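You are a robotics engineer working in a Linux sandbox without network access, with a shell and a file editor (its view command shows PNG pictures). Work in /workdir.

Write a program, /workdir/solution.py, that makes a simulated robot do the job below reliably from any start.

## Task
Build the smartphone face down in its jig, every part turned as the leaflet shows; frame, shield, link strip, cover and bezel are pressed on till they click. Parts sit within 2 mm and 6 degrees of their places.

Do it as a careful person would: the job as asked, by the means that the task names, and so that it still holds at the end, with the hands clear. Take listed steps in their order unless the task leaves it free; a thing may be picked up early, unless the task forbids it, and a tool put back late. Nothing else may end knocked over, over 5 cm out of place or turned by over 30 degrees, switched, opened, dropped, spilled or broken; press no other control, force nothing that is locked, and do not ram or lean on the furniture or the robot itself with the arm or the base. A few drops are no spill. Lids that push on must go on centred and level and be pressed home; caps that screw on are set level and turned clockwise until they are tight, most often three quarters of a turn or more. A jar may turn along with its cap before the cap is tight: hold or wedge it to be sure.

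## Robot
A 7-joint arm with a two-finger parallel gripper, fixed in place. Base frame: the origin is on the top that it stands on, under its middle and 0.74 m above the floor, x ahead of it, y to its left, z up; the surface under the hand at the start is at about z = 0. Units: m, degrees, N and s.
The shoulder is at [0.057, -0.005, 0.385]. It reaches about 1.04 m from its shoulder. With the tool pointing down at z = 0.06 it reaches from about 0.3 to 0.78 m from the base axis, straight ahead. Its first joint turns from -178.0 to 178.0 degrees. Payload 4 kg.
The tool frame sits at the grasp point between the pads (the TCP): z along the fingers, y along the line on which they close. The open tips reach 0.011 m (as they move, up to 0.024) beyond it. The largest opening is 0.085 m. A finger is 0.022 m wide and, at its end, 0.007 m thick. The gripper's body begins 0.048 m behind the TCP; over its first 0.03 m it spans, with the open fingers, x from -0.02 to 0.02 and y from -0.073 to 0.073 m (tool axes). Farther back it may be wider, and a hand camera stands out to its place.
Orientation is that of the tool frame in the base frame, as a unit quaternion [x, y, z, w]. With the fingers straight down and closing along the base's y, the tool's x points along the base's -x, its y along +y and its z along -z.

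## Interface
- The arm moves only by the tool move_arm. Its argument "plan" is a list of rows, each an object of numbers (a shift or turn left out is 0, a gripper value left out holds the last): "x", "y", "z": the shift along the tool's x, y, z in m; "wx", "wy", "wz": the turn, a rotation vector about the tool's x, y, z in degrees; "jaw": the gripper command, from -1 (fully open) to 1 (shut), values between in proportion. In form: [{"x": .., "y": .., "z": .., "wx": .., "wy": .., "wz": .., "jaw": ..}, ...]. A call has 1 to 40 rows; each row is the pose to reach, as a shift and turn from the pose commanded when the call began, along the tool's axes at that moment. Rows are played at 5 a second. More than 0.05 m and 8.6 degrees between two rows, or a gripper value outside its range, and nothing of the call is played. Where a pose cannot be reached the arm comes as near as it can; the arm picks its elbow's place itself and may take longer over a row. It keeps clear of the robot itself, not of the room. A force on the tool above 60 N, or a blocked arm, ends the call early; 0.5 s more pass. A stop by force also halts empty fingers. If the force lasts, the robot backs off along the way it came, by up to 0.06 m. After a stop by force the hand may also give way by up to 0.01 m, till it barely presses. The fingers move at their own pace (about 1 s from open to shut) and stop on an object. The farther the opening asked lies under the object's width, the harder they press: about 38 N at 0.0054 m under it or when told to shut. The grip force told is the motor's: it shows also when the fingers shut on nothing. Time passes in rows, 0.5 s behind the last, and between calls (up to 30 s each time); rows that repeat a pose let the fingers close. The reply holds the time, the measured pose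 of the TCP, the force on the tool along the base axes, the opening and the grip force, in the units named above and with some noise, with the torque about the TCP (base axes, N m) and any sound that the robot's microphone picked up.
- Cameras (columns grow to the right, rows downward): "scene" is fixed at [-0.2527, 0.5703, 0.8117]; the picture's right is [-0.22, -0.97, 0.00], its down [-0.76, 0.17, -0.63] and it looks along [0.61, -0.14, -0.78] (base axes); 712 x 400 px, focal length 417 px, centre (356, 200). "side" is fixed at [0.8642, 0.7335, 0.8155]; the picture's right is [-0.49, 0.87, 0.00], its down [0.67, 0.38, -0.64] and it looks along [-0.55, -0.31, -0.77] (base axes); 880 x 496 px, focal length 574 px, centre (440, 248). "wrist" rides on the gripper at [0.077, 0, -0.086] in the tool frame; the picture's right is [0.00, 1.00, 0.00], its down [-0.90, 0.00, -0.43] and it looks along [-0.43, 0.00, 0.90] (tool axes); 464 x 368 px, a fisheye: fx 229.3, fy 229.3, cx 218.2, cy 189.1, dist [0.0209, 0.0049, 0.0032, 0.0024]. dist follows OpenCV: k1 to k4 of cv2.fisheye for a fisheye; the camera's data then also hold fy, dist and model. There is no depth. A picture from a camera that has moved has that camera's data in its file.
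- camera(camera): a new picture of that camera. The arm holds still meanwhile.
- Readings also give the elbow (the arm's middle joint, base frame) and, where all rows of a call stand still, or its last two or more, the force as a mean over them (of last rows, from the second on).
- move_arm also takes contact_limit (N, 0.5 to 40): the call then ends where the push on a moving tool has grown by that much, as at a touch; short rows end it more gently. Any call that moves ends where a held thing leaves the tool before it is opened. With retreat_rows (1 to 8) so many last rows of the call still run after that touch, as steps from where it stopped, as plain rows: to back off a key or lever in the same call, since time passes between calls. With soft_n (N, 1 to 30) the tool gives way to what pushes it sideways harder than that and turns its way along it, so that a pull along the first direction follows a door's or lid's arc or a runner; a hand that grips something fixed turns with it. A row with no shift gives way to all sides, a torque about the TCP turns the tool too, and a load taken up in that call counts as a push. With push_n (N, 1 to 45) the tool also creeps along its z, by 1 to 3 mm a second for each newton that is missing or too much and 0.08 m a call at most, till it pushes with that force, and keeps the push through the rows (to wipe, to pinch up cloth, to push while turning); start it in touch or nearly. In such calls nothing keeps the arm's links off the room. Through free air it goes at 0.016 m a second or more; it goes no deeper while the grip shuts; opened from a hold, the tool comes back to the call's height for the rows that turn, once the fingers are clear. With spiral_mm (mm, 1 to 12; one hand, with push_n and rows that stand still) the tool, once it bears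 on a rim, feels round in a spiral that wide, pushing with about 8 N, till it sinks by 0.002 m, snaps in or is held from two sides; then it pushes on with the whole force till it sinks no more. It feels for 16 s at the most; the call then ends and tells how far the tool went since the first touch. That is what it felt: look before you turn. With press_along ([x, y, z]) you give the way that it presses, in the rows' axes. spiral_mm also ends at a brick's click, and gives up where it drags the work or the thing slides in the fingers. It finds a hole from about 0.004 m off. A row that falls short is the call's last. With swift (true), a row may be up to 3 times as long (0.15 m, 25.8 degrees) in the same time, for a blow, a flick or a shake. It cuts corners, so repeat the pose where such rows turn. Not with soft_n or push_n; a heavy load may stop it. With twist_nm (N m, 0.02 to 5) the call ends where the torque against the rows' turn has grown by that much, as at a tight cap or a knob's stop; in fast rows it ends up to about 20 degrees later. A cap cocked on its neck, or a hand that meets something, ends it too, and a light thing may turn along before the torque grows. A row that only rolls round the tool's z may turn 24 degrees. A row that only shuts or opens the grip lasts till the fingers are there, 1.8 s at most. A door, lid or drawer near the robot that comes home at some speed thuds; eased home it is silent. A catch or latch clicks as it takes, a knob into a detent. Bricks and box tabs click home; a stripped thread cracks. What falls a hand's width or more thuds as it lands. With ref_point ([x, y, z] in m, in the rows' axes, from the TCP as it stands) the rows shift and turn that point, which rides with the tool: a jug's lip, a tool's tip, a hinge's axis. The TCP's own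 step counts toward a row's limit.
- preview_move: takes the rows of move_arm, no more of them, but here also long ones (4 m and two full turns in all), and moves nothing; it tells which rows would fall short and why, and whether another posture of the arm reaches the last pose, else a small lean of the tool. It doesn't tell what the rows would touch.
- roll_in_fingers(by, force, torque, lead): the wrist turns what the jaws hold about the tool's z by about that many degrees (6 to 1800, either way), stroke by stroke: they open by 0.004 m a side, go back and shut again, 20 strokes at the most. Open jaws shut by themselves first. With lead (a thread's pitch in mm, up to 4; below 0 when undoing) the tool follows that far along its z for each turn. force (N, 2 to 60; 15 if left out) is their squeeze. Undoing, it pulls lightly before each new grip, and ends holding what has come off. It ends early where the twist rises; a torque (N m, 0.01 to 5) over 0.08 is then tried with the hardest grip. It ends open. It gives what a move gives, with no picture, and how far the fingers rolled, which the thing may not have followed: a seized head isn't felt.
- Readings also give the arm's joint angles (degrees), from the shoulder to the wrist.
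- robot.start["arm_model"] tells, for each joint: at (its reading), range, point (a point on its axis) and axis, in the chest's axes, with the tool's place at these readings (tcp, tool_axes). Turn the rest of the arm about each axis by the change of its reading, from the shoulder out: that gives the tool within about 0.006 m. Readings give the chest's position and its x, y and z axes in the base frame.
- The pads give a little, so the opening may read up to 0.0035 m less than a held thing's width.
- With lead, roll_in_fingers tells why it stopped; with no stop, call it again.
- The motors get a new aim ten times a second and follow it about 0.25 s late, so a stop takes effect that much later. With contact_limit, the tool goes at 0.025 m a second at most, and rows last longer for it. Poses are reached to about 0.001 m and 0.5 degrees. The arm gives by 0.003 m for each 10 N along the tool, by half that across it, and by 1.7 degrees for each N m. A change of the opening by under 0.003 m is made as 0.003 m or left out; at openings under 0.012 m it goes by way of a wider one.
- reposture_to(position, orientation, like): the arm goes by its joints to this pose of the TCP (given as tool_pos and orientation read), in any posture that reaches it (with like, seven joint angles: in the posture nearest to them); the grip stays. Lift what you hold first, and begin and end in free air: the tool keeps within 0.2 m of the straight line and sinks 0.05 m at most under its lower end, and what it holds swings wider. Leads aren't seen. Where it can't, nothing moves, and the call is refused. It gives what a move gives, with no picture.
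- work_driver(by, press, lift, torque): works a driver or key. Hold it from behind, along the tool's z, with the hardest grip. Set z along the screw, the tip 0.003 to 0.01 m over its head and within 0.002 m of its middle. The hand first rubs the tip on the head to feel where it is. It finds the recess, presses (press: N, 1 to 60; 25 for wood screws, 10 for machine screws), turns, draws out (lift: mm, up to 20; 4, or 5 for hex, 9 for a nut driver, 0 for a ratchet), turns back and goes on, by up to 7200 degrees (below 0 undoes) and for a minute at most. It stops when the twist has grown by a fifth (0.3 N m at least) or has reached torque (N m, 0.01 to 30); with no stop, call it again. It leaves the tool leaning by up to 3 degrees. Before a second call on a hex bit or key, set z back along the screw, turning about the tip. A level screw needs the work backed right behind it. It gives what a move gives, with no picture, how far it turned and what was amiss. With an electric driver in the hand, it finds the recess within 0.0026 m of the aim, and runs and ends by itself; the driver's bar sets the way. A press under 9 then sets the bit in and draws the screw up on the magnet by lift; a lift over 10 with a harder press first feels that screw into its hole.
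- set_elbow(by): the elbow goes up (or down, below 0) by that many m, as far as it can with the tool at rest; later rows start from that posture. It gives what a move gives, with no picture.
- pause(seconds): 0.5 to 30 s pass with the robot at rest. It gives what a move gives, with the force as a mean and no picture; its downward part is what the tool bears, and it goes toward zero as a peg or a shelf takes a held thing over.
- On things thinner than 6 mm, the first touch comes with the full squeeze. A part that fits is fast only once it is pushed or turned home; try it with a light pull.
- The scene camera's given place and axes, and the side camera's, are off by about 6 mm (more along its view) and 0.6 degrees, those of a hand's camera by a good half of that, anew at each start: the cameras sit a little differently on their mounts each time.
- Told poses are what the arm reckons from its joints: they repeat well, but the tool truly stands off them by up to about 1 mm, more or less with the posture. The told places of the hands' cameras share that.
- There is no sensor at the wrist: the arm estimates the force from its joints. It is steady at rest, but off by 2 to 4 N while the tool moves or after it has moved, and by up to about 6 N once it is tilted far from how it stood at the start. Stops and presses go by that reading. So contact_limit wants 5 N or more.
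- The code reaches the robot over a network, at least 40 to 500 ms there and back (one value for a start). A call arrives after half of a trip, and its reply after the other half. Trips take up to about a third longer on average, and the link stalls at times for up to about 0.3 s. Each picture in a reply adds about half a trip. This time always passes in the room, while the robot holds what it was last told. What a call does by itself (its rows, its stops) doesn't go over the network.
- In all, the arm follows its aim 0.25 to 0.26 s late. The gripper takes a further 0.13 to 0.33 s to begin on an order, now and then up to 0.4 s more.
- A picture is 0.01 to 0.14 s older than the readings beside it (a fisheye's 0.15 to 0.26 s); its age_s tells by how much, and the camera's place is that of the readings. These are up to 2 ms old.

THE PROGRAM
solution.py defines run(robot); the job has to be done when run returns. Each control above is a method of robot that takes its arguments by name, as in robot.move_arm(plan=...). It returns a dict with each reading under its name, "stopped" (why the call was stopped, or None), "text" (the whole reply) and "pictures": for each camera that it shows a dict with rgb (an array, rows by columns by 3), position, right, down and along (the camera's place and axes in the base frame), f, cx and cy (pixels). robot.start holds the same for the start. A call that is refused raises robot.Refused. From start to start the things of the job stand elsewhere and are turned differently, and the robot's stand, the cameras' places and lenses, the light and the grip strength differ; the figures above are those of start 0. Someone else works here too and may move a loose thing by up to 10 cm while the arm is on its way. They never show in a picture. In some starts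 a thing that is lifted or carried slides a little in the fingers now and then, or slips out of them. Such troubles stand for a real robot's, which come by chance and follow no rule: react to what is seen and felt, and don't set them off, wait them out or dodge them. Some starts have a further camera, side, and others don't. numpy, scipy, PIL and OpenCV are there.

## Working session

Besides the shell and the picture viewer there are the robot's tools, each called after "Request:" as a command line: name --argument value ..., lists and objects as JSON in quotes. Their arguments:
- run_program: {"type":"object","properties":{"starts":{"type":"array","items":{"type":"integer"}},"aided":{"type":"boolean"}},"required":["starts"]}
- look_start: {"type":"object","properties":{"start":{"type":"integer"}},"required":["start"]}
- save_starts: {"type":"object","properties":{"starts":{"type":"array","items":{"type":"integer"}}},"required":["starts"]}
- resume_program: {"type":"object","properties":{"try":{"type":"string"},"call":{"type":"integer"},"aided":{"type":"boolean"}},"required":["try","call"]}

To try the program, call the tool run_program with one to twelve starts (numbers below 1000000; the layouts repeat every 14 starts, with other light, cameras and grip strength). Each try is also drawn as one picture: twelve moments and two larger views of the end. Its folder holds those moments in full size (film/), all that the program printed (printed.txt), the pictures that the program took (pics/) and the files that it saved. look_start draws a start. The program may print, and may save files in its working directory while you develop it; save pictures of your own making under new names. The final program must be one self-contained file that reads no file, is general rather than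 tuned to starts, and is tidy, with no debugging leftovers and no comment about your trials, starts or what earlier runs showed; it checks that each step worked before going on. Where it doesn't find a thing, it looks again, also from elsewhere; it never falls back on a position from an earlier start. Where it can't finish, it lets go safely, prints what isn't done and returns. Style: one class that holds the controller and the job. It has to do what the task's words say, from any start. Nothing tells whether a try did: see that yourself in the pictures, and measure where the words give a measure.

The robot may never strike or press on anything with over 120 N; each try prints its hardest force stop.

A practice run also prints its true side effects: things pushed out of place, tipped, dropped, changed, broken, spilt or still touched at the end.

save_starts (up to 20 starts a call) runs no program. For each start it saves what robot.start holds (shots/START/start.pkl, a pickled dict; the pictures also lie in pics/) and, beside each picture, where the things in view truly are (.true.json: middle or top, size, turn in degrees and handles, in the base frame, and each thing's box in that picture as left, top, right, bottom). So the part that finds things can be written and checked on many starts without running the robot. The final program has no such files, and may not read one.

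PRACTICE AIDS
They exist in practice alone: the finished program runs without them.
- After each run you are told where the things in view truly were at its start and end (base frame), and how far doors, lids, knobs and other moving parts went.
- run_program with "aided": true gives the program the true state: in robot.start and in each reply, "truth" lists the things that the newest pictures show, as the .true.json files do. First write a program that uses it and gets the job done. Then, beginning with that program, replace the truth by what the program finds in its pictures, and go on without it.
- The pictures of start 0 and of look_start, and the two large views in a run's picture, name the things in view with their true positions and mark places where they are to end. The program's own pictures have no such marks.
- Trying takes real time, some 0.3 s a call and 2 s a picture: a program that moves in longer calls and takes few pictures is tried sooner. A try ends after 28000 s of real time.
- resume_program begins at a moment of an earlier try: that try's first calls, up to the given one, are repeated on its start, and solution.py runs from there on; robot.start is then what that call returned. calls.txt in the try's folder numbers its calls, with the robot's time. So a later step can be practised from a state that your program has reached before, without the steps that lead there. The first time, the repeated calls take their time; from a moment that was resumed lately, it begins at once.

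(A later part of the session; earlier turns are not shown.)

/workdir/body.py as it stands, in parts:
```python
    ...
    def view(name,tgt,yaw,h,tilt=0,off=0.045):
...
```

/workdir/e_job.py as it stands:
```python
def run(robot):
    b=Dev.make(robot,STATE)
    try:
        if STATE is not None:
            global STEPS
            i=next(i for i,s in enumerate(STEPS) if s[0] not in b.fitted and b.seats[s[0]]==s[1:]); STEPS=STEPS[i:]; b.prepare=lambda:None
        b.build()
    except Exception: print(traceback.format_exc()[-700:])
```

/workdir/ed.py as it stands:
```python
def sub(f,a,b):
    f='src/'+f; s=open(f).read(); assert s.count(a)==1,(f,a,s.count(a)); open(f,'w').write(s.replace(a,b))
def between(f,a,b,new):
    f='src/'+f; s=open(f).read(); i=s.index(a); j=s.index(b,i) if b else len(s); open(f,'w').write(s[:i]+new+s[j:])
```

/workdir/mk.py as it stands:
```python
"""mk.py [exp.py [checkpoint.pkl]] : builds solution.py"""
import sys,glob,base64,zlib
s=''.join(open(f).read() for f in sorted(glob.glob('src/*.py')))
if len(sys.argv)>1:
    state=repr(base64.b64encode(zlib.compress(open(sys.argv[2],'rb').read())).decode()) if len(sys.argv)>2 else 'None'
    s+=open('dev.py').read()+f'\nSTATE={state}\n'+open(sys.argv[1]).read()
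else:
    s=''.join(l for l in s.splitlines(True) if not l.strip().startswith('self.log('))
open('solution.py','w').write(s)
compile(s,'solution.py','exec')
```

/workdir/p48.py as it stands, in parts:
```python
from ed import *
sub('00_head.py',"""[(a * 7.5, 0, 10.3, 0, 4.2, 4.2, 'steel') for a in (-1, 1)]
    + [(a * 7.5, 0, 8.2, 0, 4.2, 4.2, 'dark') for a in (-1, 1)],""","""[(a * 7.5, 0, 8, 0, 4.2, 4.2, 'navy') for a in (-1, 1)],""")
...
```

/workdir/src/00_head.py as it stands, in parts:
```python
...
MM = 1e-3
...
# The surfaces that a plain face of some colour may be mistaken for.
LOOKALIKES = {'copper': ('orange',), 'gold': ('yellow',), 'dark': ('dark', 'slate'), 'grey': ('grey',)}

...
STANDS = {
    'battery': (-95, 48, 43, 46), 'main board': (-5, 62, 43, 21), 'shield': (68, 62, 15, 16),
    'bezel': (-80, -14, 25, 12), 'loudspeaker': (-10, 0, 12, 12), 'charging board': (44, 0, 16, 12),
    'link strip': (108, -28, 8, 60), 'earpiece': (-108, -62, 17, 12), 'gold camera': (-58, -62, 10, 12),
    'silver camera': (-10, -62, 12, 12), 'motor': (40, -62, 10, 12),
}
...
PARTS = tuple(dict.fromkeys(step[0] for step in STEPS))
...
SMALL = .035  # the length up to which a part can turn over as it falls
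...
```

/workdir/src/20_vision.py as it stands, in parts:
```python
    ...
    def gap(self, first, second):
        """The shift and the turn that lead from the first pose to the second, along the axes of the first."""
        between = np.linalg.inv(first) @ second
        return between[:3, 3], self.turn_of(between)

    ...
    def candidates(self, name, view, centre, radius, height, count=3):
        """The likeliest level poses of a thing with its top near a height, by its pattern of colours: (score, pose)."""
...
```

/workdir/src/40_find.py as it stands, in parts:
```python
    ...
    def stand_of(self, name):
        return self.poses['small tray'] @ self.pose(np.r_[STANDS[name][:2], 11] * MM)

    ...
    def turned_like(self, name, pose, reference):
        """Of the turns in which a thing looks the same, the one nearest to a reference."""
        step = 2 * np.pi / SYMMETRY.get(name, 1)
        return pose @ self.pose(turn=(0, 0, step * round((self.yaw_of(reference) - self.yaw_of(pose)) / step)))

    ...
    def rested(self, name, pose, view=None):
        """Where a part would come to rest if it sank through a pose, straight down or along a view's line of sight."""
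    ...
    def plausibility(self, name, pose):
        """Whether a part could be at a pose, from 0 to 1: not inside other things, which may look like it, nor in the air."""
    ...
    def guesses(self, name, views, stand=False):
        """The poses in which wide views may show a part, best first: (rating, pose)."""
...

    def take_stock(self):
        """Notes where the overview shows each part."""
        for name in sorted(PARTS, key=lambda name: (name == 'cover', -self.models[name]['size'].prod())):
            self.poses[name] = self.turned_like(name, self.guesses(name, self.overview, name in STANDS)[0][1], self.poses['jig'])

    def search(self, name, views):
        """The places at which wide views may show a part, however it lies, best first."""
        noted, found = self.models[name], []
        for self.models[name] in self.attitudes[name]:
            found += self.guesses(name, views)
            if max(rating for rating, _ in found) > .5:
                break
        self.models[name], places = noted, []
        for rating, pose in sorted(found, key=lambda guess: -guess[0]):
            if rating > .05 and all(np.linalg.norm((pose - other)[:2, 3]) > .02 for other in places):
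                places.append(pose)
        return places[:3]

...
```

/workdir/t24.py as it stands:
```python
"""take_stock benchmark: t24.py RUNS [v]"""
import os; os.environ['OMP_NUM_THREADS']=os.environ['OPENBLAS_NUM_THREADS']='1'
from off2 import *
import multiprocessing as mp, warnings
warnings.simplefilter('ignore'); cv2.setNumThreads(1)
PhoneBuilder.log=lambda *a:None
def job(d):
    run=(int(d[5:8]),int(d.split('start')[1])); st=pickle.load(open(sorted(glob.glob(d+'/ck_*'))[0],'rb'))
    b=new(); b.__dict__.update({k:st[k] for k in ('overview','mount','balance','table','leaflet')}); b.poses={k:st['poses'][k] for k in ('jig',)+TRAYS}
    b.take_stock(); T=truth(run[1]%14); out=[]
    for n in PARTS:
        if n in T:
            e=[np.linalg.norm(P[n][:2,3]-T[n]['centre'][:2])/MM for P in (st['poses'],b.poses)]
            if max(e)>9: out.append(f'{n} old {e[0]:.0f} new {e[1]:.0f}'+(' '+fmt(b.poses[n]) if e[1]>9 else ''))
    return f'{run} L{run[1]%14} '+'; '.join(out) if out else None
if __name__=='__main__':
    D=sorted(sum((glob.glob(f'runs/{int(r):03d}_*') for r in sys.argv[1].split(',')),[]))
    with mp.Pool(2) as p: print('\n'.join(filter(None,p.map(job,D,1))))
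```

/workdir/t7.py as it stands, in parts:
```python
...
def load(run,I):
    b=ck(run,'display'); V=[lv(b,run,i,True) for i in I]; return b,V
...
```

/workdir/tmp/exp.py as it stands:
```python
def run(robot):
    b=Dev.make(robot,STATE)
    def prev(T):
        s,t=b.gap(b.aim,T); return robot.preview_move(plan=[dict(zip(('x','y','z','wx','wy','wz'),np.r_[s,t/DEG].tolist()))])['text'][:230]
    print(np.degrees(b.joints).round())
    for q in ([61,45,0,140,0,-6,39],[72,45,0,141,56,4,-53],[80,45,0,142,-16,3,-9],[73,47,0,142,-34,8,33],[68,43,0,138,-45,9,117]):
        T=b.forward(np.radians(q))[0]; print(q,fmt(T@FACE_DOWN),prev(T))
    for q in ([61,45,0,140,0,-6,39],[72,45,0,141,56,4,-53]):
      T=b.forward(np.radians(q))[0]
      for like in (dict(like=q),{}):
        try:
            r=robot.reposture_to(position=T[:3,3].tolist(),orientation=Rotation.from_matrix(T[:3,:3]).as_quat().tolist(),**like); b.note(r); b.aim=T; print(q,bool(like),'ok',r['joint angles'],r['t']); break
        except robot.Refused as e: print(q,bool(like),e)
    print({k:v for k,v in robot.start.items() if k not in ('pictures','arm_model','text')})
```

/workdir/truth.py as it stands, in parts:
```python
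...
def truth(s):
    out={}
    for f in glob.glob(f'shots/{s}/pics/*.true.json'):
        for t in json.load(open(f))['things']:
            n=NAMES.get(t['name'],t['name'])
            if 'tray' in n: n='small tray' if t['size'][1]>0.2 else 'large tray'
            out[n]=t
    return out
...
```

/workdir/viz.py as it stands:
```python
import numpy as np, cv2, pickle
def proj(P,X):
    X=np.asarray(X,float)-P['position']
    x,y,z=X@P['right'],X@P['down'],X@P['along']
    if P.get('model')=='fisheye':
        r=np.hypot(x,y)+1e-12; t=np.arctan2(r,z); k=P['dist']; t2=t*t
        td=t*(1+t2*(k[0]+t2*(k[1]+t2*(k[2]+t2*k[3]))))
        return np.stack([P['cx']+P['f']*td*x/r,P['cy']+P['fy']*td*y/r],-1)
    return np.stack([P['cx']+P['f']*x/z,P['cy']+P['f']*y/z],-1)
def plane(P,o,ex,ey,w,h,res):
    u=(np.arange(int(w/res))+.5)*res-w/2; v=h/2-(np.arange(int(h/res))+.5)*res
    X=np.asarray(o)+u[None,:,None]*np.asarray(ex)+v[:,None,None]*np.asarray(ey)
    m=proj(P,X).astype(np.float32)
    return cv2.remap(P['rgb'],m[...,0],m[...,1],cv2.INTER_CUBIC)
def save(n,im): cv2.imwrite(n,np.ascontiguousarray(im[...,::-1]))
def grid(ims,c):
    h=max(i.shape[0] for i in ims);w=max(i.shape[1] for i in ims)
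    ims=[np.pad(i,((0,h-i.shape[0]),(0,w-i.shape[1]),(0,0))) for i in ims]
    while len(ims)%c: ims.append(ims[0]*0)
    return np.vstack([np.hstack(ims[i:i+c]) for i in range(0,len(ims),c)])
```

```bash
cd /workdir && grep -v refused runs/042_start135/log.txt | head -60 | cut -c1-150; cat t25.py
```

```text
[35 t53.3]   ! move_arm stopped in row 18: the force on the tool changed by as much as was asked; the commanded pose now lies on the row's line, as fa
[56 t80.9] ===== display cpu 26
[64 t118.3] RATING display 0.84 [756.68, -290.44, 11.36] [26.6, 1.3, 4.0] 
[70 t130.3] hollow [0.   0.   0.   0.01 0.01 0.   0.01 0.  ]
[70 t130.3] RATING shield 0.21 [776.61, -331.42, 11.77] [116.9, -8.4, 1.7] 
[82 t152.1] RATING shield 0.44 [778.5, -324.9, 19.33] [117.1, 0.0, 0.0] [-1.4, -0.0, 9.25] [0.0, 90.0, 0.0]
[82 t152.1] carry shield 3.3 hardness 0 shove None
[82 t152.1] PLAN shield [778.5, -324.9, 19.33] [117.1, 0.0, 0.0] hold [-2.84, 0.0, 39.09] [0.0, 20.0, 0.0] cost 3.3065 width 0.0195 bite 0.0037
[87 t171.6] last look [-1.77, -1.16, -0.0] [-0.7, -0.0, 0.0] 0.09107309668618346
[87 t171.6] TROUBLE the shield is no longer where it was
[94 t184.3] RATING display 0.67 [756.36, -290.37, 11.44] [26.6, 2.2, 4.3] 
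[100 t192.6] hollow [0.01 0.   0.   0.   0.   0.01 0.   0.  ]
[100 t192.6] RATING shield 0.26 [776.74, -332.67, 13.09] [-153.3, 0.0, -0.0] 
[112 t217.8] hollow [0.   0.03 0.03 0.   0.03 0.02 0.03 0.  ]
[118 t226.4] RATING shield 0.27 [769.44, -299.06, 22.0] [115.9, -0.0, 0.0] [-1.4, -0.0, 9.25] [0.0, 90.0, 0.0]
[124 t239.5] hollow [0.   0.02 0.   0.   0.   0.02 0.01 0.  ]
[130 t249.5] hollow [0.01 0.   0.01 0.   0.   0.   0.   0.01]
[130 t249.5] RATING shield 0.49 [776.3, -334.46, 22.51] [116.5, -6.3, 32.2] 
[130 t249.5] carry shield 14.3 hardness 4.6 shove None
[130 t249.5] PLAN shield [776.3, -334.46, 22.51] [116.5, -6.3, 32.2] hold [13.42, 0.0, 21.25] [0.0, 60.0, 0.0] cost 14.2685 width 0.0195 bite 0.0020
[136 t270.1] last look [3.48, 1.35, -0.0] [-0.6, -0.0, -0.0] 0.13380148521767982
[136 t270.1] TROUBLE the shield is no longer where it was
[145 t285.9] RATING display 0.74 [756.5, -290.37, 11.36] [26.6, 2.2, 4.3] 
[151 t293.3] hollow [0.   0.01 0.   0.   0.   0.05 0.   0.  ]
[151 t293.3] RATING shield 0.3 [779.57, -331.77, 14.08] [-147.9, -35.8, -6.0] 
[163 t314.2] hollow [0.   0.01 0.01 0.01 0.   0.01 0.   0.  ]
[163 t314.2] RATING shield 0.27 [779.13, -331.5, 12.14] [-149.1, -26.7, -6.7] 
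[169 t324.1] hollow [0.01 0.   0.   0.   0.   0.02 0.   0.01]
[175 t333.9] RATING shield 0.39 [776.12, -338.88, 22.74] [116.6, -0.0, 0.0] [-0.0, 1.4, 9.75] [0.0, 0.0, 90.0]
[175 t333.9] carry shield 3.2 hardness 0 shove None
[175 t333.9] PLAN shield [776.12, -338.88, 22.74] [116.6, -0.0, 0.0] hold [1.4, 0.0, 39.88] [0.0, 30.0, 0.0] cost 3.1982 width 0.0028 bite 0.0040
[182 t350.4] last look [-0.0, 0.0, 0.0] [-0.0, 0.0, 0.0] 0.0
[182 t350.4] TROUBLE the shield is no longer where it was
[189 t364.0] RATING display 0.66 [756.43, -290.35, 11.27] [26.5, 2.2, 4.3] 
[201 t390.3] hollow [0.   0.02 0.02 0.   0.   0.02 0.02 0.  ]
[201 t390.3] RATING shield 0.13 [751.49, -309.45, 11.13] [117.6, -0.0, -0.0] 
[219 t423.7] RATING shield 0.27 [770.05, -298.19, 21.8] [116.7, -0.0, 0.0] [-1.4, -0.0, 9.25] [0.0, 90.0, 0.0]
[225 t437.6] hollow [0.   0.03 0.03 0.01 0.   0.03 0.03 0.  ]
[225 t437.6] RATING shield 0.12 [751.78, -309.73, 10.72] [116.2, -2.6, 2.4] 
[231 t448.4] hollow [0.   0.02 0.03 0.   0.   0.03 0.03 0.  ]
[237 t458.5] hollow [0.03 0.01 0.02 0.   0.02 0.   0.03 0.  ]
[237 t458.5] RATING shield 0.23 [758.91, -265.63, 21.32] [24.2, 23.5, -6.1] 
[260 t505.4] hollow [0.   0.   0.   0.   0.   0.   0.01 0.  ]
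[260 t505.4] RATING shield 0.23 [776.35, -331.07, 12.35] [117.9, -0.0, -0.0] 
[270 t523.2] hollow [0. 0. 0. 0. 0. 0. 0. 0.]
[270 t523.2] RATING shield 0.82 [286.79, 45.39, 9.04] [119.9, 24.2, -6.9] 
[279 t539.6] RATING display 0.71 [756.62, -290.46, 11.26] [26.6, 1.5, 4.1] 
[281 t539.6] carry display 4.2 hardness 0 shove None
[281 t539.6] PLAN display [756.62, -290.41, 11.62] [26.6, 1.5, 4.1] hold [-0.0, -4.66, 18.89] [-90.0, -20.0, 0.0] cost 4.2184 width 0.0600 bite 0.0034
[285 t546.8] last look [0.22, -0.19, -0.0] [0.0, 0.0, 0.0] 0.7744169008648893
[288 t552.6] at grip [0.1, -0.4, -0.13] [-0.2, 0.0, -0.3]
[289 t554.5] closed [0.15, -0.49, -0.14] [-0.2, 0.1, -0.2] 0.0599 10.2 [-0.91  2.2  -1.18]
[296 t572.9]    grip [-0.1, -1.13, -0.19] [-0.0, 0.2, 0.0] 0.72 1
[299 t576.3]    grip [0.02, -0.02, 0.05] [-0.0, 0.1, -0.0] 0.69 1
[300 t578.1] above rim 6.0 drop 0.0 [0.09, -0.31, 7.6] [-0.1, -0.1, -0.1]
[302 t583.2] down [0.06, 0.41, 0.21] [-0.0, 0.2, 0.1] [1.47 0.99 3.28]
[314 t600.1] RATING display 0.63 [421.18, -60.46, 20.18] [134.7, 0.0, 0.0] 
[314 t600.1] MISFIT display [0.36, 0.16, 0.21] [-0.2, 0.2, -0.2] rise 0.5
[315 t600.1] TRUE display tilt 0 yaw 135.0 [0.8, -0.0, 1.9]
[315 t600.1] ===== frame cpu 127
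import os
from off2 import *
PhoneBuilder.log=lambda *a:None
ims=[]
for a in sys.argv[1:]:
    r,s,n=a.split(':'); run=(int(r),int(s)); st=pickle.load(open(sorted(glob.glob(rd(run)+'/ck_*'))[0],'rb'))
    b=new(); b.__dict__.update({k:st[k] for k in ('overview','mount','balance','table','leaflet')}); b.poses={k:st['poses'][k] for k in ('jig',)+TRAYS}
    order=sorted(PARTS, key=lambda name: (name == 'cover', -b.models[name]['size'].prod()))
    for k in order[:order.index(n)]: b.poses[k]=st['poses'][k]
    t=truth(run[1]%14)[n]; print(a,'true',t['centre'],t['yaw'],t['tilt'])
    for r,p in b.guesses(n,b.overview,n in STANDS)[:4]: print('   %.2f'%r,fmt(p),'pl %.2f'%b.plausibility(n,p),'col %.2f'%b.colour_score(n,p,b.overview_of(p)))
    P=b.pose(np.array(t['centre'])-(0,0,.002),(0,0,t['yaw']*DEG)); r,p=b.rate(n,P,b.overview_of(P),(8,8,5,8,8,10),(6,4,3,2,2)); print('   from truth %.2f'%r,fmt(p),'pl %.2f'%b.plausibility(n,p),'col %.2f'%b.colour_score(n,p,b.overview_of(p)))
    ims+=[draw(b,n,p,v,300) for v in b.overview_of(P)[:2]]
save('tmp/a.png',grid(ims,6))
```

```bash
cd /workdir && cat > p49.py <<'EOF'
from ed import *
between('40_find.py',"        found = sorted(((score, pose, view) for view in views","        rated = []\n        for pose, spread, bonus","""        found = [(score, self.rested(name, pose, view)) for view in views
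                 for score, pose in self.candidates(name, view, view['middle'], .16, self.table + .015, 4)]
        found.sort(key=lambda guess: -guess[0] * self.plausibility(name, guess[1]))
        tries = [(self.stand_of(name), (4, 4, .2, .2, .2, 2), .5)] if stand else []
        tries += [(pose, (8, 8, 3, 8, 8, 10), 0) for _, pose in found[:10]]
""")
EOF
python3 p49.py; python3 t25.py 42:135:shield 37:121:shield 37:123:shield 42:137:shield "42:133:silver camera" 37:122:loudspeaker 42:133:battery
```

```text
42:135:shield true [0.286, 0.046, 0.01] 119.0 29
   0.39 [378.83, -81.14, 20.06] [133.8, -1.8, -1.2] pl 1.00 col 0.73
   0.38 [444.36, -16.6, 20.39] [44.9, 0.5, 0.3] pl 1.00 col 0.73
   0.09 [287.17, 43.87, 5.51] [31.1, -5.5, -13.5] pl 0.21 col 0.65
   0.08 [174.77, 131.04, 11.06] [135.1, -0.0, -0.0] pl 1.00 col 0.03
   from truth 0.15 [287.82, 44.67, 6.75] [118.4, 17.7, -3.1] pl 0.32 col 0.65
37:121:shield true [0.286, 0.046, 0.01] 119.0 29
   0.41 [377.21, -80.19, 19.58] [135.4, 0.7, -0.1] pl 1.00 col 0.72
   0.31 [442.61, -15.71, 19.75] [44.4, 0.9, -0.1] pl 1.00 col 0.75
   0.08 [169.75, 128.21, 10.75] [135.8, -0.0, 0.0] pl 1.00 col 0.03
   0.00 [463.02, -37.2, 17.29] [134.7, -4.0, -1.1] pl 0.01 col 0.74
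   from truth 0.38 [285.68, 45.53, 7.29] [118.5, 17.3, -3.1] pl 0.72 col 0.68
37:123:shield true [0.392, 0.123, 0.009] 34.0 26
   0.41 [549.39, -235.16, 16.67] [75.8, 5.4, 7.4] pl 0.51 col 0.85
   0.18 [393.04, 122.65, 2.8] [32.7, 15.8, -2.6] pl 0.23 col 0.84
   0.11 [262.29, 234.35, 10.78] [128.7, -4.4, 1.6] pl 0.51 col 0.49
   0.08 [239.42, 158.97, 11.15] [130.7, -0.0, -0.0] pl 1.00 col 0.03
   from truth 0.19 [393.02, 122.7, 2.95] [33.4, 15.7, -2.3] pl 0.25 col 0.84
42:137:shield true [0.392, 0.123, 0.009] 34.0 26
   0.37 [512.7, -16.91, 21.4] [135.1, -0.3, -1.0] pl 1.00 col 0.75
   0.26 [545.29, -238.24, 12.96] [80.6, 8.3, -4.9] pl 0.44 col 0.80
   0.25 [393.2, 121.81, 2.67] [42.5, -7.8, -5.8] pl 0.44 col 0.85
   0.11 [508.92, -21.17, 19.98] [134.9, -0.3, -0.1] pl 1.00 col 0.75
   from truth 0.62 [391.64, 121.38, 4.51] [32.7, 18.3, -6.0] pl 0.76 col 0.88
42:133:silver camera true [0.16, 0.387, 0.015] 180.0 0
   0.31 [416.93, 370.74, 27.73] [0.8, 3.5, -17.6] pl 0.98 col 0.67
   0.22 [158.62, 386.66, 10.94] [180.0, 0.0, -0.0] pl 1.00 col 0.19
   0.21 [698.07, 393.92, 16.91] [24.7, 36.4, -3.9] pl 0.73 col 0.67
   0.20 [351.11, 245.94, 26.75] [0.6, 0.8, -0.7] pl 1.00 col 0.75
   from truth 0.02 [158.09, 384.71, 6.47] [172.9, 11.7, 24.8] pl 0.13 col 0.26
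37:122:loudspeaker true [0.344, 0.13, 0.014] 134.0 0
   0.43 [343.52, 130.91, 10.62] [134.7, 0.0, 0.0] pl 1.00 col 0.45
   0.22 [407.32, 85.01, 8.76] [136.3, -2.6, 2.9] pl 0.60 col 0.66
   0.15 [396.69, 96.0, 9.12] [42.6, 2.1, -0.3] pl 0.60 col 0.55
   0.10 [458.18, 98.98, 10.44] [136.3, -4.2, 0.1] pl 0.72 col 0.38
   from truth 0.30 [343.08, 130.97, 8.87] [135.8, -2.2, 2.6] pl 1.00 col 0.54
42:133:battery true [-0.017, 0.316, 0.01] 154.0 12
   0.14 [-1.03, 303.7, 4.53] [155.4, 11.7, -2.4] pl 0.66 col 0.58
   0.11 [637.06, 395.98, 13.85] [-146.0, 1.7, 9.7] pl 1.00 col 0.33
   0.09 [686.83, 378.13, 23.08] [125.5, -2.9, 24.5] pl 0.92 col 0.18
   0.08 [239.66, 271.57, 10.89] [-180.0, -0.0, 0.0] pl 1.00 col 0.05
   from truth 0.65 [-18.32, 315.26, 5.48] [153.7, 8.8, -3.4] pl 1.00 col 0.82
```

```bash
cd /workdir && cat > t28.py <<'EOF'
from off2 import *
for s in range(14):
    T=truth(s); mb=T['main board']
    tr=[t for n,t in T.items() if 'tray' in n]
    d=sorted(glob.glob('runs/0[34]*_start*'))
    d=[x for x in d if int(x.split('start')[1])%14==s and glob.glob(x+'/ck_*')][-1]
    st=pickle.load(open(sorted(glob.glob(d+'/ck_*'))[0],'rb')); P=np.linalg.inv(st['poses']['small tray'])
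    out=[]
    for n in STANDS:
        if n in T:
            p=(P@np.append(T[n]['centre'],1))[:2]/MM
            if np.hypot(*(p-STANDS[n][:2]))>6: out.append(f"{n} {p.round()} stand {STANDS[n][:2]} tilt {T[n].get('tilt')}")
    print(s,'; '.join(out))
EOF
python3 t28.py
```

```text
0 battery [-297. -128.] stand (-95, 48) tilt 0
1 battery [  85. -117.] stand (-95, 48) tilt 13
2 battery [  70. -149.] stand (-95, 48) tilt 0; shield [-74.  46.] stand (68, 62) tilt 0
3 battery [-153. -163.] stand (-95, 48) tilt 0; shield [-67.  53.] stand (68, 62) tilt 23
4 battery [-111. -134.] stand (-95, 48) tilt 9
5 battery [ 128. -123.] stand (-95, 48) tilt 12
6 battery [-203. -125.] stand (-95, 48) tilt 0; shield [-60.  58.] stand (68, 62) tilt 19
7 battery [163.   6.] stand (-95, 48) tilt 12
8 battery [-359.  110.] stand (-95, 48) tilt 15; shield [-65.  51.] stand (68, 62) tilt 21
9 battery [-117. -134.] stand (-95, 48) tilt 0; shield [-70.  43.] stand (68, 62) tilt 29
10 battery [-132.   -4.] stand (-95, 48) tilt 8
11 battery [-356.  -50.] stand (-95, 48) tilt 0; shield [-58. -37.] stand (68, 62) tilt 26; bezel [-81. -28.] stand (-80, -14) tilt 27
12 battery [-334. -155.] stand (-95, 48) tilt 0
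13 battery [209. -23.] stand (-95, 48) tilt 0; shield [61. 51.] stand (68, 62) tilt 28
```

```bash
cd /workdir && cat > p50.py <<'EOF'
from ed import *
sub('00_head.py',"'copper': ('orange',)","'copper': ('orange', 'red')")
between('40_find.py',"    def take_stock(self):","    def search(",'''    def take_stock(self):
        """Notes where the overview shows each part. The small ones are likelier to lie in their tray than elsewhere."""
        tray, bounds = self.poses['small tray'], self.models['small tray']['size'] / 2
        for name in sorted(PARTS, key=lambda name: (name == 'cover', -self.models[name]['size'].prod())):
            favour = 2 * (self.models[name]['size'].max() < SMALL)
            _, pose = max(self.guesses(name, self.overview, name in STANDS),
                          key=lambda guess: guess[0] * (1 + favour * (abs(self.gap(tray, guess[1])[0]) < bounds)[:2].all()))
            self.poses[name] = self.turned_like(name, pose, self.poses['jig'])

''')
EOF
python3 p50.py; time python3 t24.py 42,37,35 | cut -c1-220
```

```text
(35, 104) L6 shield old 331 new 2
(35, 25) L11 gold camera old 315 new 0
(37, 121) L9 shield old 612 new 1
(37, 123) L11 shield old 390 new 1; bezel old 178 new 3
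(42, 114) L2 shield old 359 new 2
(42, 118) L6 loudspeaker old 85 new 1
(42, 129) L3 cover old 11 new 11 [784.01, -340.44, 14.64] [138.2, -18.6, -8.4]
(42, 133) L7 silver camera old 258 new 1; battery old 20 new 20 [-1.03, 303.7, 4.53] [155.4, 11.7, -2.4]
(42, 135) L9 shield old 615 new 617 [775.71, -330.15, 14.85] [120.1, 2.9, -7.0]
(42, 137) L11 shield old 392 new 2; bezel old 2 new 10 [393.09, 93.47, 10.96] [130.0, 0.0, 0.0]
real	5m11.340s
user	9m51.538s
sys	0m14.052s
```

```bash
cd /workdir && rm -rf tmp/src_043; cp -r src tmp/src_043; python3 mk.py e_job.py
```

```text
(no output)
```

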